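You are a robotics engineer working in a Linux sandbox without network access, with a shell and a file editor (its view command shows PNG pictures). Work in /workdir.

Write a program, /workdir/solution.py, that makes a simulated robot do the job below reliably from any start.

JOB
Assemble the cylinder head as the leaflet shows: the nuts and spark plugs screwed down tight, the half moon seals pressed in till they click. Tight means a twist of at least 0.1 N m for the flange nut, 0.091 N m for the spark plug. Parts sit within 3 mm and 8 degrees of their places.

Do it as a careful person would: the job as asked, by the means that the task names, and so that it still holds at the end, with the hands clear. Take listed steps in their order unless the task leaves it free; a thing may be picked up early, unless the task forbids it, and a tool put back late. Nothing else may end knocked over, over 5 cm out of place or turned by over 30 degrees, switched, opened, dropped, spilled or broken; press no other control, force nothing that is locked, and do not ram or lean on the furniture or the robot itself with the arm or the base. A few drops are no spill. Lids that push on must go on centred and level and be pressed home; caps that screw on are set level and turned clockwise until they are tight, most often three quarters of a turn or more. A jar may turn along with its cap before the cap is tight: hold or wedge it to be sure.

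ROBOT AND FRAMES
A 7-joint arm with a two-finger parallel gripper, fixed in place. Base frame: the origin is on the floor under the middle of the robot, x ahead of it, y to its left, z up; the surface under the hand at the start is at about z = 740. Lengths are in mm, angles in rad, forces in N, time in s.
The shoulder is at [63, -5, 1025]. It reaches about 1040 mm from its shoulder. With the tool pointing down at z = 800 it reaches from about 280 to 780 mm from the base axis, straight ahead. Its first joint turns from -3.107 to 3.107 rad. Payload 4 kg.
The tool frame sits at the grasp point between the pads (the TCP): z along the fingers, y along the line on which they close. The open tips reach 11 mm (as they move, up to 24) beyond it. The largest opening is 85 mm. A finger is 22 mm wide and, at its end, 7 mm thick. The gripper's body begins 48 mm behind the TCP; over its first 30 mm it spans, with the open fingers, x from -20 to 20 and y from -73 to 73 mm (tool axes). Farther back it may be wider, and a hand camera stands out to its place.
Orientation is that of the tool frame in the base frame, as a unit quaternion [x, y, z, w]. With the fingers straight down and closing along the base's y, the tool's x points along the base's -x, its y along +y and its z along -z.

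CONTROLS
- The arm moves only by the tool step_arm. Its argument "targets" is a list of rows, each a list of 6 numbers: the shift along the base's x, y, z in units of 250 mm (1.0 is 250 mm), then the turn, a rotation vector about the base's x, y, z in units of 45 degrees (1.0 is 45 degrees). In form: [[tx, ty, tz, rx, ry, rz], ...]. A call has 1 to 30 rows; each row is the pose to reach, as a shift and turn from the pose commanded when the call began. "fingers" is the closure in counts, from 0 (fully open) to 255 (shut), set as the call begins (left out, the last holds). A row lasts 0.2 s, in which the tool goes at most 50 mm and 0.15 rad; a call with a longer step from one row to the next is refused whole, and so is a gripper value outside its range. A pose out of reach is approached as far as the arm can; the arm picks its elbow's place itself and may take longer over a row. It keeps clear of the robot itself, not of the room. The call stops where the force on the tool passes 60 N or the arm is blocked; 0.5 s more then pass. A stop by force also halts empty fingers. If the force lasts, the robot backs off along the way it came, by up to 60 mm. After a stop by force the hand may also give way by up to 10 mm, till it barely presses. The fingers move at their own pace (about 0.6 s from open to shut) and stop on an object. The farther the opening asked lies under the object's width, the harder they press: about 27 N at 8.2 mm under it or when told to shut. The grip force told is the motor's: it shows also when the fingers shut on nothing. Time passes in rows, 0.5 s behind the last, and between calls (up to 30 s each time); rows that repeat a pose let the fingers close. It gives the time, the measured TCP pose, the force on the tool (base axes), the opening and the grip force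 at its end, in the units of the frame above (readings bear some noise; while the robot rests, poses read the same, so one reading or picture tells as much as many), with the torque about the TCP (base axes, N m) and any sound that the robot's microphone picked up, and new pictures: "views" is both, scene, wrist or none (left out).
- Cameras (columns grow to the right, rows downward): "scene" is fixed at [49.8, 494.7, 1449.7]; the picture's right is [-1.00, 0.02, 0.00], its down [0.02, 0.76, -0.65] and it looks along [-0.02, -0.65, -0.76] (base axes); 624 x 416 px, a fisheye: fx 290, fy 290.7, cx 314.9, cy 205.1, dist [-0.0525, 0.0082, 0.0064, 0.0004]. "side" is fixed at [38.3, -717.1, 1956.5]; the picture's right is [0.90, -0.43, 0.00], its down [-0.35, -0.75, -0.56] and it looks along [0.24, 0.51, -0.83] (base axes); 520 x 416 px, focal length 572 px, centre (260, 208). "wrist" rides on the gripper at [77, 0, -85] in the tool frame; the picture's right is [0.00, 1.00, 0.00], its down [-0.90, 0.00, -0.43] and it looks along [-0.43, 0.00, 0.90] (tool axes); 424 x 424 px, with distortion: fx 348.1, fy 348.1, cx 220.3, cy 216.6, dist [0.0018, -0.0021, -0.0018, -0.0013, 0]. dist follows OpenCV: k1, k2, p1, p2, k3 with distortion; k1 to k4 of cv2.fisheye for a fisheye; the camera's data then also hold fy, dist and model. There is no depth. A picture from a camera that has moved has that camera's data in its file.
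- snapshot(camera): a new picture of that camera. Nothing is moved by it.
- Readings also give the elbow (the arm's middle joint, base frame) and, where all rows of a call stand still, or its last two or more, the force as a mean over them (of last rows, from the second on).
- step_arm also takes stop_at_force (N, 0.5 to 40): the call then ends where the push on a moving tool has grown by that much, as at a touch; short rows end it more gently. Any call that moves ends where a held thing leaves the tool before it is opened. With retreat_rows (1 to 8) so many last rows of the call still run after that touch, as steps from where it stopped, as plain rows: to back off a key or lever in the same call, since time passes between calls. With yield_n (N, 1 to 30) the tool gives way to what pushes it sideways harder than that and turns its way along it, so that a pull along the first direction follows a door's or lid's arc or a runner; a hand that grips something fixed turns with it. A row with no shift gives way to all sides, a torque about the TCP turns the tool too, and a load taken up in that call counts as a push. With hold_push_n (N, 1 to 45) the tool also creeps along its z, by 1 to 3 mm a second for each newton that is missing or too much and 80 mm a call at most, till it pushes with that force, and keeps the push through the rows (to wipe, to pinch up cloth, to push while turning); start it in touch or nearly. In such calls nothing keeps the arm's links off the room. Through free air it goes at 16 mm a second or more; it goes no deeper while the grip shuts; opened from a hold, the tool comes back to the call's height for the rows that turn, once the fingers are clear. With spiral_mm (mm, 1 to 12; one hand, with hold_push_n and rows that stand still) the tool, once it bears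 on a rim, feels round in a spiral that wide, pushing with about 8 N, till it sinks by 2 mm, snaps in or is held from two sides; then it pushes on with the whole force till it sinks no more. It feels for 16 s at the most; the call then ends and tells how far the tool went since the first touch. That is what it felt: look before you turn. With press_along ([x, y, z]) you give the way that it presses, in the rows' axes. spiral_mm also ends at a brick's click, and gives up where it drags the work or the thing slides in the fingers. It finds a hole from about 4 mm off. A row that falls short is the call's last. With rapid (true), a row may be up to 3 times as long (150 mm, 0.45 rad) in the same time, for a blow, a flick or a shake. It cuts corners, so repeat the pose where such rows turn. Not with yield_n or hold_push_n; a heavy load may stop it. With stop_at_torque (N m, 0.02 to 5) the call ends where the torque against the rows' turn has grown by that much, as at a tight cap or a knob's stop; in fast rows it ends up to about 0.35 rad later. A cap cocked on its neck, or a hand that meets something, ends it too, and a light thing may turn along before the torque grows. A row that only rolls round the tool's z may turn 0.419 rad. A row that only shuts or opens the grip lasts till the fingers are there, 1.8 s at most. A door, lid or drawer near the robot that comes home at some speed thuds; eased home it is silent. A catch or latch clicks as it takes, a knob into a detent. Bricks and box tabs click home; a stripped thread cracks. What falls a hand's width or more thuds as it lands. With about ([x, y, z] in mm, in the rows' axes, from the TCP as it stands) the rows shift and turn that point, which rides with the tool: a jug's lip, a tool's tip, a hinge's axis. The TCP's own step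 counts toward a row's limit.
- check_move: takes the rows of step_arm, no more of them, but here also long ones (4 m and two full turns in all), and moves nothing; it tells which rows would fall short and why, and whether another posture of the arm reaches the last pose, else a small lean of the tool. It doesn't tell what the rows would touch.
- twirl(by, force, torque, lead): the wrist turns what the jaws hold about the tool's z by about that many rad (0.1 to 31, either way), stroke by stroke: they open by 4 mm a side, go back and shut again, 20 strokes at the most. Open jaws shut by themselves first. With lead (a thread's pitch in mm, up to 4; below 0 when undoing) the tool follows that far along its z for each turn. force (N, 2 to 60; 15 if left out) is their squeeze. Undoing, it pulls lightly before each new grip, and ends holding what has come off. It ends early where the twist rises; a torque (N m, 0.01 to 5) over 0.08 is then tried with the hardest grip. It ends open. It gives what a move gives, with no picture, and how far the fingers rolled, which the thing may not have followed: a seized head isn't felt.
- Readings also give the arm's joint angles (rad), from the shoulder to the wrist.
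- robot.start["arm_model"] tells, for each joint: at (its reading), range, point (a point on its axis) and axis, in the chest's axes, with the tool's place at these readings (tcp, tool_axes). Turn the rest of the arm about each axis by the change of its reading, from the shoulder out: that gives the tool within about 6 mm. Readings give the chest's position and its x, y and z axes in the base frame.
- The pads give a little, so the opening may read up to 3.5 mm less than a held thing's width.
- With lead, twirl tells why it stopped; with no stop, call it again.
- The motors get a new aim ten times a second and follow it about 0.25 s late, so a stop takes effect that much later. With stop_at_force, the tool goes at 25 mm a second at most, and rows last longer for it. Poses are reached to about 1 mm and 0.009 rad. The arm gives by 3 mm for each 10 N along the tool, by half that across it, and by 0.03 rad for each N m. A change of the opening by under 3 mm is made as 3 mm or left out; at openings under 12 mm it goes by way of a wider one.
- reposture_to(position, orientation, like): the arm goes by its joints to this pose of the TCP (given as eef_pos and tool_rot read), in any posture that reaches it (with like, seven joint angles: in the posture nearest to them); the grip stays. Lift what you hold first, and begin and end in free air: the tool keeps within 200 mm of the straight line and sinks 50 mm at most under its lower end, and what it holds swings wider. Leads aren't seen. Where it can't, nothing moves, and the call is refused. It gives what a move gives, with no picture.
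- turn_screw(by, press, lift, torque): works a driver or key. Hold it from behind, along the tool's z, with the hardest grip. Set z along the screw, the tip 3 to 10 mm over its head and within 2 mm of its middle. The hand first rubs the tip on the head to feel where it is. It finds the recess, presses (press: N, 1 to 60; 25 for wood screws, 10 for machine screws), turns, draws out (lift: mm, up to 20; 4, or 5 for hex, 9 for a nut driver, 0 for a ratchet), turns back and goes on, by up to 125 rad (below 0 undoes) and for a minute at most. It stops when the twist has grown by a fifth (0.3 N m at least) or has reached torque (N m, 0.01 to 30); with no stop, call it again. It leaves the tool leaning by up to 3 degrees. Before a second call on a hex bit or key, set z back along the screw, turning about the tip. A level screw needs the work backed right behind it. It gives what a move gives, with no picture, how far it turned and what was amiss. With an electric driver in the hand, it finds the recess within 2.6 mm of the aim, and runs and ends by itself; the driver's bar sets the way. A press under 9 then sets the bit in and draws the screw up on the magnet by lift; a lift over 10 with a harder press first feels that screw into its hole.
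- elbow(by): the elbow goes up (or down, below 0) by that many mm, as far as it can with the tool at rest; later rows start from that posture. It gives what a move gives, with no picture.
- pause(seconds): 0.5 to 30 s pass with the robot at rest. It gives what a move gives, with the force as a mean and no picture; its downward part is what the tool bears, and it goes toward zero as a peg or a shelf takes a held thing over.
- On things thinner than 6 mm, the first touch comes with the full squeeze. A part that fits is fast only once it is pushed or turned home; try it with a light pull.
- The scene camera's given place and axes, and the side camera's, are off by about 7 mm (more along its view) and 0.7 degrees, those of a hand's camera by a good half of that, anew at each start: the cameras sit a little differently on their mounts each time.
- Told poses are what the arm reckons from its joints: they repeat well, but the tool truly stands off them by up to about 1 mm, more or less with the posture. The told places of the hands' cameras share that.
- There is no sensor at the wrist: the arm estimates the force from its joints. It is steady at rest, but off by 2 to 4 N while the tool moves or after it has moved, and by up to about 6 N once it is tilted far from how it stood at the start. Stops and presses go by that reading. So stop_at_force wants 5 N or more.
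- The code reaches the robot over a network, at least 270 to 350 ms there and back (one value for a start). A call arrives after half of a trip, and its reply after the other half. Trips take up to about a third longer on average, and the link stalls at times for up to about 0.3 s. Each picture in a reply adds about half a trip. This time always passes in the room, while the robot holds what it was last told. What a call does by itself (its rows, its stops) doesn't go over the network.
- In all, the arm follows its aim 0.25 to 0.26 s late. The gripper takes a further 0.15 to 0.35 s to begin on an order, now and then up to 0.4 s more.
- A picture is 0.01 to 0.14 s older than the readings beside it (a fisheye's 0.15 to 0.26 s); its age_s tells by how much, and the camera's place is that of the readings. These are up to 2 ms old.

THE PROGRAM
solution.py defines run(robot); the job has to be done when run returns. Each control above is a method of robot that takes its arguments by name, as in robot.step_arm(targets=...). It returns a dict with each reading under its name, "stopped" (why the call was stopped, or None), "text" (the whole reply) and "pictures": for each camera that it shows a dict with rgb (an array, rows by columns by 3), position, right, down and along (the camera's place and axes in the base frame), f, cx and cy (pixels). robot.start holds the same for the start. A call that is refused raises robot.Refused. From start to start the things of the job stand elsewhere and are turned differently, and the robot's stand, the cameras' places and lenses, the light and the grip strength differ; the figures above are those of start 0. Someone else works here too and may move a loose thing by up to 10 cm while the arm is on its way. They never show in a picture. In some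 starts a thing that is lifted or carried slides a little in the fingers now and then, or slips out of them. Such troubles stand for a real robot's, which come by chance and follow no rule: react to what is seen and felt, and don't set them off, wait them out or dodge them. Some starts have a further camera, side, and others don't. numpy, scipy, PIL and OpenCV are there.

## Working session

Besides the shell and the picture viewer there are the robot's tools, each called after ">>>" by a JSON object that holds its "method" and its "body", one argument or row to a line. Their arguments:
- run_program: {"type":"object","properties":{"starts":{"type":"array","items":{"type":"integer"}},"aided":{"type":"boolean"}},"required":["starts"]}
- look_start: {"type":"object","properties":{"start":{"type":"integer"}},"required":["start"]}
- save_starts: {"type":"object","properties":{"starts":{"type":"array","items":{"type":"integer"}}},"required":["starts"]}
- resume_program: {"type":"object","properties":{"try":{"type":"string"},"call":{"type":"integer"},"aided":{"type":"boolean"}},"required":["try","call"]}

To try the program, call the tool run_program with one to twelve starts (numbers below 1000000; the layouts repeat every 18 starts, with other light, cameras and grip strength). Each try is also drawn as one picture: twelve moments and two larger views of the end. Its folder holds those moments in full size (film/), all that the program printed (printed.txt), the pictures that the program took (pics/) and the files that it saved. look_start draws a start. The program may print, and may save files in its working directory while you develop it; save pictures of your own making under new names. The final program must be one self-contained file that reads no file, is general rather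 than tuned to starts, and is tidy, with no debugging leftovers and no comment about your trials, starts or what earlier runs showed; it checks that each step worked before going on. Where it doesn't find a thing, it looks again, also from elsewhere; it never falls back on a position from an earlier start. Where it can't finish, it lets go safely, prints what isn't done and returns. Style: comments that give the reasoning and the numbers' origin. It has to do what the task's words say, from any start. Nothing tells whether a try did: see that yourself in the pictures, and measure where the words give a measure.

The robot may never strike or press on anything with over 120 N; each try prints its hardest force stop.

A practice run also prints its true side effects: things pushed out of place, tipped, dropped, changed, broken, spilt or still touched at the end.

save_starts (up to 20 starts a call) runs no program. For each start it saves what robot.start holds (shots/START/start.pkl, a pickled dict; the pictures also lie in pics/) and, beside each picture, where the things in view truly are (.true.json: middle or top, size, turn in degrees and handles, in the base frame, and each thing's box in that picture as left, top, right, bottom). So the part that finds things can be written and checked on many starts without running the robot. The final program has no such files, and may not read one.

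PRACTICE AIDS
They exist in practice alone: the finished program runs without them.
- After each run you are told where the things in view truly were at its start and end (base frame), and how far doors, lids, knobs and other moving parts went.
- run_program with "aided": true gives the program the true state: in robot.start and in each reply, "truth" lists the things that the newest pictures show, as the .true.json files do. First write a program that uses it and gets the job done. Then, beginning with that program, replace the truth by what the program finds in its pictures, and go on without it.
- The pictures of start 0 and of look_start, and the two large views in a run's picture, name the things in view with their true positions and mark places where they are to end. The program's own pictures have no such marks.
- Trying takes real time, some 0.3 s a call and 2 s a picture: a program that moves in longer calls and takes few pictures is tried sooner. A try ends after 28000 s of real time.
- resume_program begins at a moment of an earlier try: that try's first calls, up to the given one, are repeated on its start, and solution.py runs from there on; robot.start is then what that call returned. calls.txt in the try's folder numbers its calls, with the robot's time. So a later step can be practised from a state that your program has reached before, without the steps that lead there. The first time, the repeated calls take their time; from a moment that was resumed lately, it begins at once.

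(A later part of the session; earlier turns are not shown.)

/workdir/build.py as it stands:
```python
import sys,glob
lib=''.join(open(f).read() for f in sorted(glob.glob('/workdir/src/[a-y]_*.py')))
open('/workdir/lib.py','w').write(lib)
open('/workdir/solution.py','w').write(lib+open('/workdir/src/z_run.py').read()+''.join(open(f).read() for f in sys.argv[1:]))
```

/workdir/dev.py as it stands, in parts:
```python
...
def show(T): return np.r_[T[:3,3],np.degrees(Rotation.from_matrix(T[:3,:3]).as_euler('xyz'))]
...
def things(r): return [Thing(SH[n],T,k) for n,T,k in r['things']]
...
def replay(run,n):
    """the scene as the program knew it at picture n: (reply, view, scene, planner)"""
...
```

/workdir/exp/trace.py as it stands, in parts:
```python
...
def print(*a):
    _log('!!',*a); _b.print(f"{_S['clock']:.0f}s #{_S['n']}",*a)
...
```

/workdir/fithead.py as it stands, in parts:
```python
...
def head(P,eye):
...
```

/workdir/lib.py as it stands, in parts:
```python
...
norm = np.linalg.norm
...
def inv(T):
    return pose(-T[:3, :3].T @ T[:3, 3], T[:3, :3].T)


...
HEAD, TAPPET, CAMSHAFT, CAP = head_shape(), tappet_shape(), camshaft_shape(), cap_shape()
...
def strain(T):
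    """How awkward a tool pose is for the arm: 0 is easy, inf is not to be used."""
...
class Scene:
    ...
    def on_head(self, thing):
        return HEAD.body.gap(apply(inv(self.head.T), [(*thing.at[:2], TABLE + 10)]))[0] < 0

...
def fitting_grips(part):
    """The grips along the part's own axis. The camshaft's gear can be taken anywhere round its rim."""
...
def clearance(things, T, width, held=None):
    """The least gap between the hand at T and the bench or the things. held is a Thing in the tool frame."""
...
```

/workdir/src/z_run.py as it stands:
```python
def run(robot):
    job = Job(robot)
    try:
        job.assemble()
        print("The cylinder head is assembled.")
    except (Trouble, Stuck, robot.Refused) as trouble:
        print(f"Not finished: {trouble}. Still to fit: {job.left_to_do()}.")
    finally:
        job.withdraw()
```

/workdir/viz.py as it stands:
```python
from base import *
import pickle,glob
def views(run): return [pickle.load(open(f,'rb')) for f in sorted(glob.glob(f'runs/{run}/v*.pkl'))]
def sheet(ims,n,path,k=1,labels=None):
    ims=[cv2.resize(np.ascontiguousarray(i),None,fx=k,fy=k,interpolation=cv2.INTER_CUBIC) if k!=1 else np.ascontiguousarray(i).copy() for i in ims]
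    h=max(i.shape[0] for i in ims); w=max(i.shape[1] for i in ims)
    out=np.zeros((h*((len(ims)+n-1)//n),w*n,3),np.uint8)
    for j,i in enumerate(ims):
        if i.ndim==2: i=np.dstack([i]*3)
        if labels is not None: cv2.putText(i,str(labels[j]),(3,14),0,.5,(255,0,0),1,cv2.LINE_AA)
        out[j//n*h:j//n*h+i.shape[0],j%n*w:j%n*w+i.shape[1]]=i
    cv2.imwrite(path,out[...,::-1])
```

```bash
cd /workdir && cat src/g_job.py
```

```text
# ---------------------------------------------------------------- the job

# The leaflet's steps: each part and its seat in the head's frame.
STEPS = ([(TAPPET, pose((*p, FLOOR))) for p in BORES] + [(CAMSHAFT, pose(Z * RIM))]
         + [(CAP, pose((*p, RIM + 9))) for p in TOWERS] + [(NUT, pose((*p, RIM + 23.5))) for p in STUDS]
         + [(SEAL, pose((*p, RIM - 8.7))) for p in NOTCHES] + [(PLUG, pose((*p, BOSS_TOP + 21.5))) for p in BOSSES])
TIGHT = {NUT: 0.1, PLUG: 0.091}     # N m, from the task
LEAD = 1.25                         # the pitch of both threads
TRIES = 12                          # for each part
HIGH = TABLE + 320                  # the hand clears all that stands on the bench; the leaflet is 266 mm tall
STILL = [[0.0] * 6]


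def squeeze(grip):
    """The opening to ask for: 8.2 mm under a part's width gives the full force."""
    return max(0, grip.width - 12)


class Job:
    def __init__(self, robot):
        self.robot, self.arm = robot, Arm(robot)
        self.mount = Mount(self.arm.T, robot.start["pictures"]["wrist"])
        self.scene = self.planner = None
        self.before = None                  # the head's pose and its portraits, to tell later what is new on it
        self.held = self.grip = None        # the part in the jaws (in the tool frame) and how it was gripped
        self.as_seen = None                 # where the camera last saw that part, in the tool frame
        self.lost = None                    # a part that has gone astray, where it last was
        self.failed = []                    # tool poses in which a grip went wrong
        self.searches = 0                   # how many of the wide searches have been made for the present part

    # ------------------------------------------------------------ moving and looking

    def drive(self, path, **options):
        """Follows a path. Only a move that is meant to end at a touch may stop early."""
        done = self.arm.follow(path, **options)
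        self.check_hold()
        if not done and "stop_at_force" not in options:
            raise Trouble(f"the arm stopped: {self.arm.stopped or 'out of reach'}")

    def check_hold(self):
        """Empty jaws go on shutting to the width they were asked for."""
        if self.held and (self.arm.width < squeeze(self.grip) + 1.5 or "left the tool" in self.arm.stopped):
            self.lost, self.held = Thing(self.held.shape, self.arm.T @ self.held.T), None
            raise Trouble(f"the {self.lost.shape.name} slipped out of the jaws")

    def slide(self, T, step=25.0, **options):
        self.drive(line_path(self.arm.T, T, step), **options)

    def feel(self, start, end, force, step=4.0):
        """Goes slowly along the line from start to end, till something pushes back with the force."""
        self.drive(line_path(start, end, step), stop_at_force=force)

    def go(self, T, opening=None, **options):
        """Goes to T by a free way, setting the jaws on the way."""
        if opening is not None:
            options["fingers"] = counts(opening)
        self.drive(self.planner.route(self.arm, T, max(self.arm.width, opening or 0), self.held), **options)

    def jaws(self, width, **options):
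        self.arm.note(self.robot.step_arm(targets=STILL, fingers=counts(width), **options))

    def picture(self):
        """The picture that came with the last move."""
        return View(self.arm.reply["pictures"]["wrist"], self.arm.T, self.arm.width, self.mount)

    def look(self, target, distance, but=(), turn_by=0.0):
        """Two pictures of a point from different sides."""
        opening = None if self.held else STROKE
        poses = self.planner.vantages(target, distance, opening or self.arm.width, self.held, but, turn_by)
        views = []
        for T in sorted(poses, key=lambda T: norm(rotvec(inv(self.arm.T) @ T))):
            self.go(T, opening, views="wrist")
            views.append(self.picture())
        return views

    def look_from_above(self, T, over=HIGH):
        """A picture from T, which is reached at a height where no map of the bench is needed."""
        options = {} if self.held else {"fingers": 0}
        self.drive([P for leg in self.arm.legs(T, over, 44) for P in leg], rest=1, views="wrist", **options)
        return self.picture()

    def sweep(self, azimuths, radius, distance, pitch):
        """Pictures of a ring of the bench round the robot, beginning at the nearer end."""
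        if abs(azimuths[0] - self.arm.joints[0]) > abs(azimuths[-1] - self.arm.joints[0]):
            azimuths = azimuths[::-1]
        centre = np.array([*SHOULDER[:2], TABLE])
        return [self.look_from_above(looking(self.mount, centre + radius * rot(Z * a)[:, 0], distance, a + np.pi, pitch))
                for a in azimuths]

    def portray(self, head):
        """Four pictures of the head from different places and sides."""
        bearing = azimuth(head[:3, 3])
        left = np.sign(head[:3, 0] @ rot(Z * bearing)[:, 1])
        return [self.look_from_above(looking(self.mount, apply(head, (x * left, -20, 85)), 290, bearing + rad(180 + yaw),
                                             rad(pitch)), 0)
                for x, yaw, pitch in ((60, 100, 0), (70, 0, -18), (-70, 0, 8), (-60, -100, 0))]

    def survey(self):
        """Maps the bench from a near ring of pictures and a far ring round the head. The head's portraits also
        tell how the camera truly sits on the hand."""
        views = self.sweep(rad([90, 54, 18, -18, -54, -90]), 370, 450, rad(-10))
        self.mount.learn_wood(views)
        head = find_head(Plan(views))
        if head is None:
            views += self.sweep(rad([-70, -42, -14, 14, 42, 70]), 600, 440, rad(-20))
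            head = find_head(Plan(views))
        if head is None:
            raise Trouble("the cylinder head is not in sight")
        views += self.sweep(azimuth(head[:3, 3]) + rad([-56, -28, 0, 28, 56]), 670, 440, rad(-24))
        for _ in range(3):
            portraits = self.portray(head)
            fit = calibrate(head, portraits)
            if fit.match > 0.45:
                break
            self.mount.T = self.mount.told
            head = self.seek_head(head)
        else:
            raise Trouble("the cylinder head could not be measured")
        self.scene = Scene(Plan(views), Thing(HEAD, fit.T))
        self.planner = Planner(self.scene, self.mount)
        self.scene.take_stock(views + portraits)
        self.before = fit.T, portraits

    def seek_head(self, head):
        """Finds the head again after it has been moved, by up to 100 mm."""
        views = [self.look_from_above(looking(self.mount, head[:3, 3] + Z * 60, 420, azimuth(head[:3, 3]) + rad(yaw), rad(-10)))
                 for yaw in (130, 230)]
        fit = locate(HEAD, views, [levelled(head, TABLE)], 130, 0.8, 4)
        if not fit or fit.match < 0.35:
            raise Trouble("the cylinder head is lost")
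        return fit.T

    def fit_head(self, views, hidden):
        """The head in these pictures, which the fitted parts and the hidden solids partly cover. The search
        reaches past the spacing of its parallel edges, in case it has been pushed a little."""
        T, blockers = levelled(self.scene.head.T, TABLE), solids(self.scene.assembly()[1:]) + hidden
        fit = Fit(HEAD, T, views, STANDING, (6, 4, 2, 2), blockers)
        pushed = locate(HEAD, views, [T], 16, 0.06, 2, blockers=blockers)
        return pushed if pushed and pushed.match > fit.match + 0.03 else fit

    def measure_head(self, shape, seat, tried=0):
        """Two pictures of a seat, from other sides each time it is tried. They bring the head's pose up to date."""
        head = self.scene.head
        for attempt in range(tried, tried + 3):
            views = self.look(apply(head.T, seat[:3, 3] + Z * 15), 240, turn_by=rad(10 * attempt))
            fit = self.fit_head(views, [(shape.body, head.T @ seat)])
            if fit.match > 0.4:
                head.T = fit.T
                return views
            head.T = self.seek_head(head.T)
        raise Trouble("the cylinder head could not be measured")

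    # ------------------------------------------------------------ finding a part

    def find(self, shape):
        """A part of this shape, measured from close by. The credible ones on the map come first, then what the
        wide searches turn up, and last the doubtful ones."""
        scene = self.scene
        if self.lost:
            lost, self.lost, self.searches = self.lost, None, 0
            if not self.search_near(lost) and HEAD.body.gap(apply(inv(scene.head.T), [lost.at]))[0] < 200:
                self.search_head(lost.shape)
        for _ in range(25):
            part = scene.likeliest(shape)
            if self.searches < 2 and (part is None or scene.credit(part, shape) < CREDIBLE):
                self.searches += 1
                if not self.search_bench(shape):
                    self.search_head(shape)
                continue
            if part is None:
                break
            known = list(scene.loose)
            found = scene.review(self.look(part.at, 170 + part.shape.body.radius, [part]), part)
            if found and found.shape is shape:
                return found
            # Someone may have moved it, unless these pictures have shown where to.
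            if not found and (part.checked or part.merit > CLEAR) and not scene.stray(part) and (
                    sum(t.shape is part.shape for t in scene.loose) < sum(t.shape is part.shape for t in known)):
                self.search_near(part)
        raise Stuck(f"no {shape.name} is to be found")

    def search_near(self, lost):
        """Looks round the last place of a part that has been moved or has fallen. True if it turns up."""
        self.scene.losses.append(lost.at)
        return self.scene.seek(lost.shape, self.look(np.array([*lost.at[:2], TABLE + 10]), 340, turn_by=rad(15)))

    def search_head(self, shape):
        """Takes the head's portraits again and marks the place where something new lies on it or beside it."""
        views = self.portray(self.scene.head.T)
        if not self.scene.seek(shape, views):
            self.scene.mark_change(shape, *self.before, views)

    def search_bench(self, shape):
        """Looks over the whole bench again, each time from other places. True if a part of that shape turns up."""
        side = (-1) ** self.searches
        bearing = azimuth(self.scene.head.at) + rad(6 * side)
        return self.scene.seek(shape, self.sweep(bearing + rad([-64, -32, 0, 32, 64]), 360, 400, rad(8 * side - 12))
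                               + self.sweep(bearing + rad([-52, -26, 0, 26, 52]), 620, 400, rad(-10 * side - 25)))

    # ------------------------------------------------------------ getting a part

    def fetch(self, shape, seat):
        """Ends with a part in the jaws, held so that it can go on its seat. A part that is out of easy reach,
        hemmed in or lying wrong is first put down elsewhere, upright, in up to three steps."""
        def usable(grip):
            return not any(norm(grip.T[:3, 3] - T[:3, 3]) < 8 and norm(rotvec(inv(T) @ grip.T)) < 0.3 for T in self.failed)

        for _ in range(4):
            part = self.find(shape)
            grip = self.planner.direct(part, seat, usable)
            if grip:
                return self.pick(part, grip)
            grip = self.planner.restaging(part, usable)
            if not grip:
                self.scene.refuted.append(part.at)      # the others first
                self.failed = []
                raise Trouble(f"a {shape.name} lies where the hand can't get at it")
            self.pick(part, grip, square=False)
            self.put_down()
        raise Trouble(f"a {shape.name} won't stand upright")

    def reach_for(self, part, grip):
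        """Brings the open jaws round a part, after a last look that it is still there."""
        shape, T = part.shape, grip.T
        self.go(backed(T, HOVER), grip.opening, views="wrist")
        view = self.picture()
        blockers = in_the_way(solids(self.scene.things([part])), [view], part.at, shape.body.radius)
        check = Fit(shape, part.T, [view], [3, 3, 0.3, 0.01, 0.01, 0.1], (6, 4, 2, 2), blockers)
        if check.seen > 25 and (check.match < 0.22 or norm(check.T[:3, 3] - part.at) > 3):
            raise Trouble(f"the {shape.name} is no longer where it was")
        self.feel(backed(T, HOVER), T, 8, 5)
        if norm(self.arm.T[:3, 3] - T[:3, 3]) > 2.5:
            self.failed.append(T)
            raise Trouble(f"the fingers met something on the way to the {shape.name}")

    def pick(self, part, grip, square=True):
        """Takes a part and lifts it. If it has to lie square in the jaws, they must stop at its width: the pads
        give by up to 3.5 mm, and a nut may be caught by its flange or its corners."""
        shape = part.shape
        self.reach_for(part, grip)
        self.jaws(squeeze(grip), views="wrist")
        excess = self.arm.width - grip.width
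        if self.arm.width < squeeze(grip) + 1.5 or square and not -4.5 < excess < (4.5 if shape is NUT else 2):
            self.failed.append(grip.T)
            self.jaws(grip.opening)
            raise Trouble(f"the jaws did not shut on the {shape.name} as they should")
        # The jaws centre the part and square it up; across them it stays where the arm met it.
        short = apply(inv(self.arm.T), grip.T[:3, 3]) * [1, 0, 1]
        self.held, self.grip = Thing(shape, shifted(grip.g, short)), grip
        self.scene.loose = [thing for thing in self.scene.loose if thing is not part]
        self.as_seen = self.in_hand(self.held.T, [0]).T
        self.slide(shifted(self.arm.T, Z * 30), 10)

    def in_hand(self, g, drops):
        """Where the camera sees the held part in the tool frame; it is sought at g and so many mm lower."""
        view = self.picture()
        across = 0.25 if view.tool[2, 2] < -0.99 else 2         # a part slides the way its weight pulls
        fits = [Fit(self.held.shape, shifted(view.tool @ g, -Z * drop), [view], [across, 0.3, 4, 0.01, 0.03, 0.01],
                    (6, 4, 2, 2), axes=view.tool[:3, :3]) for drop in drops]
        best = max(fits, key=lambda fit: fit.match + 0.03 * (fit is fits[0]))
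        return Thing(self.held.shape, inv(view.tool) @ best.T, best.match)

    def allow_for_sliding(self):
        """Compares the held part with how it was last seen; that way the model's own errors drop out."""
        seen = self.in_hand(self.as_seen, [0, 3, 6])
        slide = (seen.at - self.as_seen[:3, 3]) * [1, 0, 1]
        if seen.merit > CLEAR and norm(slide) > 0.9:
            self.held.T, self.as_seen = shifted(self.held.T, slide), seen.T

    def put_down(self):
        """Lays the held part on a free spot."""
        for _ in range(3):
            T = self.planner.putting_down(self.held.shape, self.grip._replace(g=self.held.T))
            if T is None:
                break
            self.go(shifted(T, Z * 25))
            self.feel(shifted(T, Z * 25), shifted(T, -Z * 8), 7)
            part = Thing(self.held.shape, self.arm.T @ self.held.T, 2)
            if -5 < self.arm.T[2, 3] - T[2, 3] < 8:
                self.release()
                return self.scene.loose.append(part)
            self.planner.taken.append(part.at)      # something lies there that was not seen, or the bench ends
        raise Trouble(f"there is no room to put the {self.held.shape.name} down")

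    def release(self):
        self.held = None
        self.jaws(self.grip.opening)
        self.slide(backed(self.arm.T, HOVER), 15)

    # ------------------------------------------------------------ fitting a part

    def carry_to(self, seat):
        """Brings the held part over its seat, clear of the studs, and checks there that the head has not been
        moved and whether the part has slid. Returns the tool pose that has the part on its seat."""
        shape, head = self.held.shape, self.scene.head
        for attempt in range(3):
            _, turned = self.planner.placing(shape, seat, self.grip)
            if turned is None:
                raise Trouble(f"the hand can't get to the {shape.name}'s place")
            rise = STUD_TOP + 20 - shape.body.lowest(seat)
            self.go(shifted(head.T @ turned @ inv(self.held.T), Z * rise), views="wrist")
            self.allow_for_sliding()
            view = self.picture()
            check = self.fit_head([view], [(shape.body, view.tool @ self.held.T)])
            # One picture places the seat to 2 mm or so.
            if check.match > 0.35 and norm(apply(check.T, seat[:3, 3]) - apply(head.T, seat[:3, 3])) < 2.5 + 2 * attempt:
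                return head.T @ turned @ inv(self.held.T)
            self.measure_head(shape, seat)
        raise Trouble("the cylinder head could not be measured")

    def set_in(self, seat):
        """Lowers the held part on to its seat, or on to the start of its thread."""
        shape = self.held.shape
        entry = HANDLING[shape].entry
        # Heights over the seat: where the way down ends, and under which the part has gone in. The arm gives
        # by 2 mm under the force of a touch, so the way ends that much below where it is to stop.
        goal, caught = {NUT: (entry - 3, entry + 2.5), PLUG: (2, entry - 3), SEAL: (-3, 8),
                        CAMSHAFT: (-3, 4)}.get(shape, (-2.5, entry - 5))
        for _ in range(3):
            T = self.carry_to(seat)
            slid = max(0, (T @ self.grip.g)[2, 3] - (T @ self.held.T)[2, 3])
            start, end = shifted(T, Z * (entry + 8)), shifted(T, Z * (goal - slid))
            self.slide(start, 15, rest=1)
            self.feel(start, end, 9 if shape is CAMSHAFT else 6, 3)
            # A nut sinks by only 2 mm where it is centred on its stud, too little to tell by its height.
            if shape is NUT or shape in (TAPPET, CAP, PLUG) and self.arm.T[2, 3] > T[2, 3] + caught:
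                self.arm.note(self.robot.step_arm(targets=STILL * 3, hold_push_n=8, spiral_mm=3, press_along=[0, 0, -1]))
                self.check_hold()
            if shape is SEAL and self.arm.T[2, 3] < T[2, 3] + entry - 4:
                self.feel(self.arm.T, end, 15, 2)       # wedged in, it stays when it is let go
            height = self.arm.T[2, 3] - T[2, 3]
            if shape is NUT and goal - slid - 2 < height < caught:      # the stud tells where it sits in the jaws
                self.held.T = shifted(self.held.T, Z * (height - entry))
                return
            if shape is not NUT and height < caught:
                return
            self.slide(shifted(self.arm.T, Z * (entry + 15 - min(height, 0))), 10)
            self.measure_head(shape, seat)
        raise Trouble(f"the {shape.name} won't go into its place")

    def screw_down(self, shape, seat, found):
        """Turns a nut or a plug till the twist rises; True if it did. found is its pose in the head's frame if it
        has been let go. The first try asks for half as much again as the task, for the doubt in the arm's
        reading; a later one for a quarter more, in case the pads slipped on the plug's ceramic."""
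        head = self.scene.head
        if self.held and self.grip.g[2, 2] > -0.99:     # a leaning hand can't turn it; it stands in its hole meanwhile
            self.release()
            return False
        if self.held:
            g, self.held = self.held.T, None
        else:
            part = Thing(shape, head.T @ levelled(pose(seat[:3, 3], found[:3, :3]), found[2, 3]))
            _, self.grip = cheapest([(grip.cost, grip) for grip in fitting_grips(part)],
                                    lambda grip: self.planner.effort(grip.T, grip))
            if not self.grip:
                raise Trouble(f"the hand can't get at the {shape.name}")
            self.reach_for(part, self.grip)
            g = self.grip.g
        while True:
            # The hand follows the thread whether the part does or not, so it is let go 3 mm past the seat at most.
            left = (self.arm.T @ g)[2, 3] - (head.T @ seat)[2, 3] + 3
            self.arm.note(self.robot.twirl(by=float(np.clip(2 * np.pi * left / LEAD, 3, 31)), lead=LEAD,
                                           torque=TIGHT[shape] * (1.5 if found is None else 1.25)))
            sunk = left - ((self.arm.T @ g)[2, 3] - (head.T @ seat)[2, 3] + 3)
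            if self.arm.stopped or left - sunk < 1 or sunk < 0.5:
                break
            if g[2, 3] > self.grip.g[2, 3] + 1:         # it had slid in the jaws; now that it is on, take it deeper
                self.feel(self.arm.T, backed(self.arm.T, self.grip.g[2, 3] - g[2, 3]), 6, 2)
                g = self.grip.g
        # The jaws end 8 mm wider than what they held; that tells a nut from a bare stud.
        tight = "torque asked" in self.arm.stopped and self.arm.width > self.grip.width + 4
        self.slide(backed(self.arm.T, HOVER), 15)
        return tight

    def press_home(self, seat):
        """Presses a seal in with the shut fingers; True if it has clicked. A push fit takes up to 30 N, and the
        arm's reading of the force may be 4 N off."""
        if self.held:
            self.release()
        H = self.scene.head.T
        T = min((tool_at(apply(H @ seat, Z * 8.7), side * H[:3, 0], -Z, 0) for side in SIDES), key=strain)
        self.go(backed(T, 20), 0)
        self.feel(backed(T, 20), backed(T, -4), 7, 3)
        self.arm.note(self.robot.step_arm(targets=STILL * 12, hold_push_n=36))
        self.slide(backed(T, HOVER), 15)
        return "snap" in self.arm.heard or "click" in self.arm.heard

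    def fasten(self, shape, seat, found):
        """Does what makes a part that is in its place fast there. True if the hand felt or heard it go home."""
        if shape is SEAL:
            return self.press_home(seat)
        if shape in TIGHT:
            return self.screw_down(shape, seat, found)
        if not self.held:       # it is stuck above its seat: take it out and set it in anew
            part = Thing(shape, self.scene.head.T @ found)
            grip = self.planner.direct(part, seat, lambda grip: True)
            if not grip:
                raise Trouble(f"the hand can't get at the {shape.name}")
            self.pick(part, grip)
            self.set_in(seat)
        bears = (self.arm.T @ self.held.T)[2, 3] < (self.scene.head.T @ seat)[2, 3] + 2
        self.release()
        return bears

    def install(self, shape, seat):
        """Fits one part and checks it. After a mishap it goes on from wherever the part turns out to be."""
        placed, firm, found, self.searches = False, 0, None, 0      # firm: how often in a row it felt home
        for attempt in range(TRIES):
            try:
                if not placed:
                    if not self.held:
                        self.fetch(shape, seat)
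                    self.arm.heard = ""
                    self.set_in(seat)
                    placed, firm, found = True, 0, None
                if self.held or found is not None:
                    last, found = found, None
                    firm = firm + 1 if self.fasten(shape, seat, last) else 0
                found = self.scene.examine(self.measure_head(shape, seat, attempt), shape, seat)
                if found is None:
                    placed, self.lost = False, self.lost or Thing(shape, self.scene.head.T @ seat)
                    raise Trouble(f"the {shape.name} has left its place")
                self.lost = None
                # The pictures tell a height to about 3 mm, so the hand has the first say. A part that needs no
                # fastening may also have dropped into its seat as it was let go.
                above = found[2, 3] - seat[2, 3]
                if above < 2 + 1.5 * firm if firm else above < 1 and shape in (TAPPET, CAMSHAFT, CAP):
                    return self.scene.fitted.append((shape, seat))
                print(f"The {shape.name} is not home yet.")
            except (Trouble, self.robot.Refused) as trouble:
                print(f"Trying again: {trouble}.")
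                self.recover()
        raise Stuck(f"the {shape.name} could not be fitted")

    def recover(self):
        """Draws the hand back, and lays down what it holds so that the next try begins afresh."""
        try:
            if self.held:
                self.slide(shifted(self.arm.T, Z * 30), 10)
                self.put_down()
            else:
                self.slide(backed(self.arm.T, 30), 15)
        except (Trouble, self.robot.Refused) as trouble:
            print(f"Trying again: {trouble}.")

    def assemble(self):
        self.survey()
        for shape, seat in STEPS:
            if self.scene.fitted and self.scene.fitted[-1][0] is not shape:
                self.before = self.scene.head.T, self.portray(self.scene.head.T)
            self.install(shape, seat)

    def withdraw(self):
        """Takes the hand up and clear. A part that is still held is lowered till it bears, and let go."""
        if self.held:
            self.arm.follow(line_path(self.arm.T, shifted(self.arm.T, Z * (TABLE - self.arm.T[2, 3])), 5), stop_at_force=7)
            self.jaws(self.grip.opening)
        self.arm.follow(self.arm.legs(self.arm.T, HIGH, 30)[0] or [self.arm.T])

    def left_to_do(self):
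        done = len(self.scene.fitted) if self.scene else 0
        names = collections.Counter(shape.name for shape, _ in STEPS[done:])
        return ", ".join(f"{count} x {name}" for name, count in names.items())
```

```bash
cd /workdir && cat ed.py dev.py lg.sh crops.py; cat exp/t35.py; ls runs | tail -30; ./lg.sh 018_start5 108 125 260
```

```text
def sub(f,a,b):
    f='/workdir/'+f; s=open(f).read(); assert s.count(a)==1,(f,a[:60],s.count(a)); open(f,'w').write(s.replace(a,b))
def cut(f,a,z,b):
    """replace from the start of a up to (not including) z"""
    f='/workdir/'+f; s=open(f).read(); assert s.count(a)==1,(f,a[:60],s.count(a)); i=s.index(a); j=s.index(z,i+1) if z else len(s); open(f,'w').write(s[:i]+b+s[j:])
import pickle,glob,time
from lib import *
from viz import sheet,views as raw
np.set_printoptions(precision=2,suppress=True,linewidth=200)
def runname(s): return f'006_start{s}' if s<9 else f'007_start{s}'
def toolof(v): return pose(v['eef_pos'],Rotation.from_quat(v['tool_rot']).as_matrix())
def load(run):
    R=[v for v in raw(run) if v.get('pictures')]
    m=Mount(toolof(R[0]),R[0]['pictures']['wrist'])
    return R,[View(v['pictures']['wrist'],toolof(v),v['grip_width'],m) for v in R]
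def truths(s):
    out={}
    for f in glob.glob(f'/workdir/shots/{s}/pics/*.true.json'):
        import json; j=json.load(open(f))
        for t in (j if isinstance(j,list) else j['things']): out[(t['name'],tuple(t['centre']))]=t
    return list(out.values())
def headpose(t): return pose([*t['centre'][:2],740],rot(Z*rad(t['yaw'])))@pose([0,23.5,0])
def draw(view,things,z=2,crop=None,at=None,blockers=()):
    im=view.rgb; o=np.zeros(2)
    if crop:
        c=np.clip(view.project(things[0][1][:3,3] if at is None else at).astype(int),crop,424-crop); im=im[c[1]-crop:c[1]+crop,c[0]-crop:c[0]+crop]; o=c-crop
    im=cv2.resize(im,None,fx=z,fy=z,interpolation=cv2.INTER_CUBIC)
    for k,(sh,T) in enumerate(things):
        for u in view.outline(sh,T,blockers)[1]-o: cv2.circle(im,tuple(np.round(((u+.5)*z-.5)*16).astype(int)),13,[(255,0,0),(0,255,0),(0,128,255)][k%3],-1,cv2.LINE_AA,4)
    return im
def show(T): return np.r_[T[:3,3],np.degrees(Rotation.from_matrix(T[:3,:3]).as_euler('xyz'))]
NAMES={'bucket tappet':TAPPET,'cam bearing cap':CAP,'camshaft':CAMSHAFT,'flange nut':NUT,'half moon seal':SEAL,'spark plug':PLUG}
def survey(s):
    m,H,tr=pickle.load(open('tmp/cal.pkl','rb'))[s]; R,V=load(runname(s)); V[0].mount.T=m
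    return V,H,tr
SH={s.name:s for s in (HEAD,LEAFLET,PLUG_BOARD,CAM_BOARD,*NAMES.values())}
def rec(run,n,m=None):
    """a traced picture: (reply, view)"""
    r=pickle.load(open(f'/workdir/runs/{run}/v{n:04d}.pkl','rb'))
    if m is None:
        m=Mount(toolof(r),r['pictures']['wrist']); m.T=r['mount']; m.wood=r['wood']
        if np.ndim(m.wood)==0: m.learn_wood([View(q['pictures']['wrist'],toolof(q),85,m) for q in [pickle.load(open(f'/workdir/runs/{run}/v{k:04d}.pkl','rb')) for k in numbers(run)[:6]]])
    return r,View(r['pictures']['wrist'],toolof(r),r['grip_width'],m)
def numbers(run): return sorted(int(f[-8:-4]) for f in glob.glob(f'/workdir/runs/{run}/v[0-9][0-9][0-9][0-9].pkl'))
def things(r): return [Thing(SH[n],T,k) for n,T,k in r['things']]
def trueof(r,shape,p):
    L=[t for t in r.get('truth',[]) if NAMES.get(t['name']) is shape]
    return min(L,key=lambda t:norm(t['centre']-p)) if L else None
def replay(run,n):
    """the scene as the program knew it at picture n: (reply, view, scene, planner)"""
    r,v=rec(run,n); th=things(r)
    p=Plan.__new__(Plan); p.views=[]; p.cells=np.moveaxis(np.indices(p.SIZE),0,-1)*p.CELL+p.CORNER
    p.edges,p.__dict__['bare']=pickle.load(open(f'/workdir/runs/{run}/plan.pkl','rb'))
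    sc=Scene(p,th[0]); k=1
    if 'fitted' in r: sc.fitted=[(SH[n],T) for n,T in r['fitted']]; k+=len(sc.fitted); sc.losses=r['losses']
    while 'fitted' not in r and k<len(th) and k<=len(STEPS) and th[k].shape is STEPS[k-1][0] and norm(apply(th[0].T,STEPS[k-1][1][:3,3])-th[k].at)<4: sc.fitted.append(STEPS[k-1]); k+=1
    sc.furniture=[t for t in th[k:] if t.shape in (LEAFLET,*BOARDS)]; sc.loose=[t for t in th[k:] if t not in sc.furniture]
    return r,v,sc,Planner(sc,v.mount)
#!/bin/bash
# lg.sh run first last : compact log between two call numbers
awk -v a=$2 -v b=$3 '/^#[0-9]+ /{n=substr($1,2)+0} n>=a&&n<=b' /workdir/runs/$1/log.txt | sed 's/  */ /g; s/stop_at_force/sf/; s/stopped in row [0-9]*: //; s/the force on the tool changed by as much as was asked/TOUCH/; s/ mean force.*\]$//; s/ ([0-9.]*s cpu)//; s/\[ /[/g; s/ \]/]/g; s/<fetch//; s/{.fingers.: 0} //' | grep -v "^ scan: *$" | cut -c1-${4:-190}
# crops.py run shape n1 n2 ... : crops round the true places of that shape that are nearest the picture's middle
from dev import *
import sys
from PIL import Image
run,name=sys.argv[1:3]; sh=[s for k,s in NAMES.items() if name in k][0]; ims=[]
for n in map(int,sys.argv[3:]):
    r,v=rec(run,n); L=[t for t in r['truth'] if NAMES.get(t['name']) is sh]
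    t=min(L,key=lambda t:norm(v.project(np.array(t['centre'],float))-212)); p=np.array(t['centre'],float)
    c=int(min(200,max(30,(sh.body.radius+12)*v.scale(p))))
    im=cv2.resize(draw(v,[],1,c,p),(360,360),interpolation=cv2.INTER_CUBIC); cv2.putText(im,f"{n} tilt{t['tilt']}",(3,15),0,.55,(255,255,0),1); ims.append(im)
while len(ims)%4 and len(ims)>4: ims.append(0*ims[0])
Image.fromarray(np.vstack([np.hstack(ims[i:i+4]) for i in range(0,len(ims),4)])).save('tmp/a.png')
from dev import *
from PIL import Image
run='018_start2'; ns=[105,106]
r,v,sc,pl=replay(run,ns[-1]); V=[rec(run,n,v.mount)[1] for n in ns]
g=np.nan_to_num(sc.plan.layer('grey',TABLE+43,V),nan=.3)
G=cv2.resize((np.dstack([g]*3)*255).astype(np.uint8)[180:360,250:430],(424,424))
Image.fromarray(np.vstack([np.hstack([w.rgb for w in V]+[G]),np.hstack([(np.dstack([w.colours['grey'],sc.open_ground(w)*.5,w.colours['grey']])*255).astype(np.uint8) for w in V]+[0*G])])).save('tmp/a.png')
011_start0
011_start13
011_start14
011_start3
011_start5
011_start9
013_start1
013_start16
013_start2
013_start3
013_start4
013_start6
014_start1
014_start16
014_start2
014_start4
014_start6
014_start7
015_start1
016_start1
017_start10
017_start11
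017_start12
017_start15
017_start17
017_start8
018_start10
018_start17
018_start2
018_start5
#108 376s _carry_drop<set_in<_install_on 12 [161.9 1.2 163.5] F [-2.4 -0.9 0.2] w 27.7 
#109 377s _carry_drop<set_in<_install_on 3 {'fingers': 112} [104.2 0.8 165.5] F [-0. -2.1 0.5] w 47.3 
!! Trying again: DROPPED tappet over head from [369. -166. 901.].
#110 379s recover<_install_on 3 [104.4 0.4 195.6] F [-1.3 0. -1.1] w 47.3 
#111 381s go<look<search_near 6 [159. -47.3 225.9] F [-1.2 -0.2 -0.4] w 85.1 PIC
#112 386s go<look<search_near 17 [117.8 73.1 226.7] F [-1.2 -1. 0.] w 85.1 PIC
 seek: False
#113 390s look_from_above<portray<search_head 15 [-112.5 -21.2 256.3] F [0.1 -0.5 -0.4] w 85.1 PIC
#114 394s look_from_above<portray<search_head 15 [-66.2 -23.2 264.] F [-0.6 0.9 0.3] w 85.1 PIC
#115 396s look_from_above<portray<search_head 6 [80.4 55.4 247.] F [-1.4 -1.8 -0.6] w 85.1 PIC
#116 400s look_from_above<portray<search_head 15 [109.2 -37.4 256.2] F [-1.8 -0. 0.5] w 85.1 PIC
 seek: False
 mark_change: tappet [392.6 -175.7 820.2 0. 0. 0.] m0.39 TRUE d=[4.4 8.7 6.8] yaw 71.0 tilt 180
#117 406s go<look<find 12 [117.4 31.4 159.8] F [-1.3 -1.6 0.4] w 85.1 PIC
#118 410s go<look<find 13 [89.2 39.4 156.] F [-1.3 0.1 -0.1] w 85.1 PIC
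 puzzle_out: [392.62 -175.65 820.2] tappet [397.2 -166.9 827.7 1.6 -0.6 -16.3] m0.72 TRUE d=[-0.2 -0.1 -0.7] yaw 71.0 tilt 180
 review: was tappet [392.6 -175.7 820.2 0. 0. 0.] m0.39 TRUE d=[4.4 8.7 6.8] yaw 71.0 tilt 180 
 now tappet [396.9 -167.3 827.4 0. -0. -26.2] m0.69 TRUE d=[0.1 0.3 -0.4] yaw 71.0 tilt 180
 direct: None
 restaging: None
!! Trying again: a tappet lies where the hand can't get at it.
#119 441s recover<_install_on 2 [84. 41.8 185.9] F [-2.9 -1.1 -0.2] w 85.1 
#120 443s go<look<find 2 [79.5 42.5 162.7] F [-1.3 -1.4 0.9] w 85.1 PIC
#121 446s go<look<find 13 [109.9 34.3 167.] F [-2.1 -0.5 0.3] w 85.1 PIC
 puzzle_out: [396.89 -167.27 827.42] tappet [396.9 -167. 827. 1.4 -0.4 -16.7] m0.74 TRUE d=[0.1 0. 0.] yaw 71.0 tilt 180
 review: was tappet [396.9 -167.3 827.4 0. -0. -26.2] m0.69 TRUE d=[0.1 0.3 -0.4] yaw 71.0 tilt 180 
 now tappet [396.7 -167.3 826.9 0. -0. -30.] m0.68 TRUE d=[0.3 0.3 0.1] yaw 71.0 tilt 180
 direct: None
 restaging: None
!! Trying again: a tappet lies where the hand can't get at it.
#122 478s recover<_install_on 2 [108.9 34.1 197.6] F [-0.7 -0.8 -0.6] w 85.1 
#123 479s go<look<find 2 [109.8 33.7 165.3] F [-0.5 -1.3 0.6] w 85.1 PIC
#124 483s go<look<find 13 [79.6 42.8 163.2] F [-1.6 -1.7 -0.3] w 85.1 PIC
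 puzzle_out: [396.73 -167.34 826.88] tappet [397.1 -166.8 827.5 1.5 -0.4 -15.6] m0.72 TRUE d=[-0.1 -0.2 -0.5] yaw 71.0 tilt 180
 review: was tappet [396.7 -167.3 826.9 0. -0. -30.] m0.68 TRUE d=[0.3 0.3 0.1] yaw 71.0 tilt 180 
 now tappet [396.9 -167.2 827.4 0.1 -0. -27.5] m0.67 TRUE d=[0.1 0.2 -0.4] yaw 71.0 tilt 180
 direct: None
 restaging: None
!! Trying again: a tappet lies where the hand can't get at it.
#125 514s recover<_install_on 3 [74.1 44.4 192.7] F [-2.1 -1.3 -0.3] w 85.1 
```

```bash
cd /workdir && python build.py && cat > exp/t40.py <<'EOF'
from dev import *
r,v,sc,pl=replay('018_start5',121)
H=sc.head.T
for t in sc.things():
    if norm(t.at-sc.head.at)<260: print(t.shape.name, show(inv(H)@t.T), round(t.merit,2))
part=[t for t in sc.loose if t.shape is TAPPET and sc.on_head(t)][0]
for g in fitting_grips(part)[::2]:
    th=sc.things([part])
    print(show(inv(H)@g.T), g.opening, [round(clearance(th,g.T,w),1) for w in (g.opening,g.width)], round(strain(g.T),1))
EOF
./py exp/t40.py; ./py crops.py 018_start5 tappet 117 118 120 121
```

```text
cylinder head [0. 0. 0. 0. 0. 0.] 1.0
tappet [-103.2    0.    73.     0.     0.     0. ] 1.0
tappet [-46.8  -0.   73.    0.    0.    0. ] 1.0
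tappet [46.8 -0.  73.   0.   0.   0. ] 1.0
leaflet [ 35.9  192.47  -0.35  -0.    -0.01   6.57] 0.88
flange nut [ 94.9  143.42   5.72  -0.99  -0.85 151.98] 0.75
spark plug [-224.06 -121.13   42.76    0.04    0.41  156.65] 0.57
tappet [101.15  28.18  87.23   0.07  -0.    71.05] 0.69
[101.18  28.17 114.12 179.94   0.02 -93.95] 38 [np.float64(-6.8), np.float64(-5.8)] 4.1
[101.18  28.17 114.12 179.94   0.03 -78.95] 38 [np.float64(-6.8), np.float64(-5.8)] 1.7
[101.18  28.17 114.12 179.95   0.05 -63.95] 38 [np.float64(-6.8), np.float64(-5.8)] 0.5
[101.18  28.17 114.12 179.97   0.06 -48.95] 38 [np.float64(-6.8), np.float64(-6.3)] 0.2
[101.18  28.17 114.12 179.98   0.06 -33.95] 38 [np.float64(-4.7), np.float64(-4.0)] 0.2
[ 101.18   28.17  114.12 -180.      0.07  -18.95] 38 [np.float64(-2.9), np.float64(-2.5)] 0.1
[ 101.18   28.17  114.12 -179.98    0.06   -3.95] 38 [np.float64(-2.5), np.float64(-3.1)] 0.1
[ 101.18   28.17  114.12 -179.97    0.06   11.05] 38 [np.float64(-2.7), np.float64(-3.1)] 0.1
[ 101.18   28.17  114.12 -179.95    0.05   26.05] 38 [np.float64(-3.0), np.float64(-2.8)] 0.0
[ 101.18   28.17  114.12 -179.94    0.03   41.05] 38 [np.float64(-2.9), np.float64(-2.6)] 0.0
[ 101.18   28.17  114.12 -179.94    0.02   56.05] 38 [np.float64(-4.3), np.float64(-3.7)] 0.0
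[ 101.18   28.17  114.12 -179.93   -0.     71.05] 38 [np.float64(-6.8), np.float64(-6.8)] 0.0
[ 101.18   28.17  114.12 -179.94   -0.02   86.05] 38 [np.float64(-6.8), np.float64(-5.8)] 0.0
[ 101.18   28.17  114.12 -179.94   -0.03  101.05] 38 [np.float64(-6.8), np.float64(-5.8)] 0.0
[ 101.18   28.17  114.12 -179.95   -0.05  116.05] 38 [np.float64(-6.8), np.float64(-5.8)] 0.0
[ 101.18   28.17  114.12 -179.97   -0.06  131.05] 38 [np.float64(-6.8), np.float64(-6.3)] 0.1
[ 101.18   28.17  114.12 -179.98   -0.06  146.05] 38 [np.float64(-4.7), np.float64(-4.0)] 0.1
[101.18  28.17 114.12 180.    -0.07 161.05] 38 [np.float64(-2.9), np.float64(-2.5)] 0.1
[101.18  28.17 114.12 179.98  -0.06 176.05] 38 [np.float64(-2.5), np.float64(-3.1)] 0.2
[ 101.18   28.17  114.12  179.97   -0.06 -168.95] 38 [np.float64(-2.7), np.float64(-3.1)] 0.2
[ 101.18   28.17  114.12  179.95   -0.05 -153.95] 38 [np.float64(-3.0), np.float64(-2.8)] 0.5
[ 101.18   28.17  114.12  179.94   -0.03 -138.95] 38 [np.float64(-2.9), np.float64(-2.6)] 1.8
[ 101.18   28.17  114.12  179.94   -0.02 -123.95] 38 [np.float64(-4.3), np.float64(-3.7)] 4.2
```

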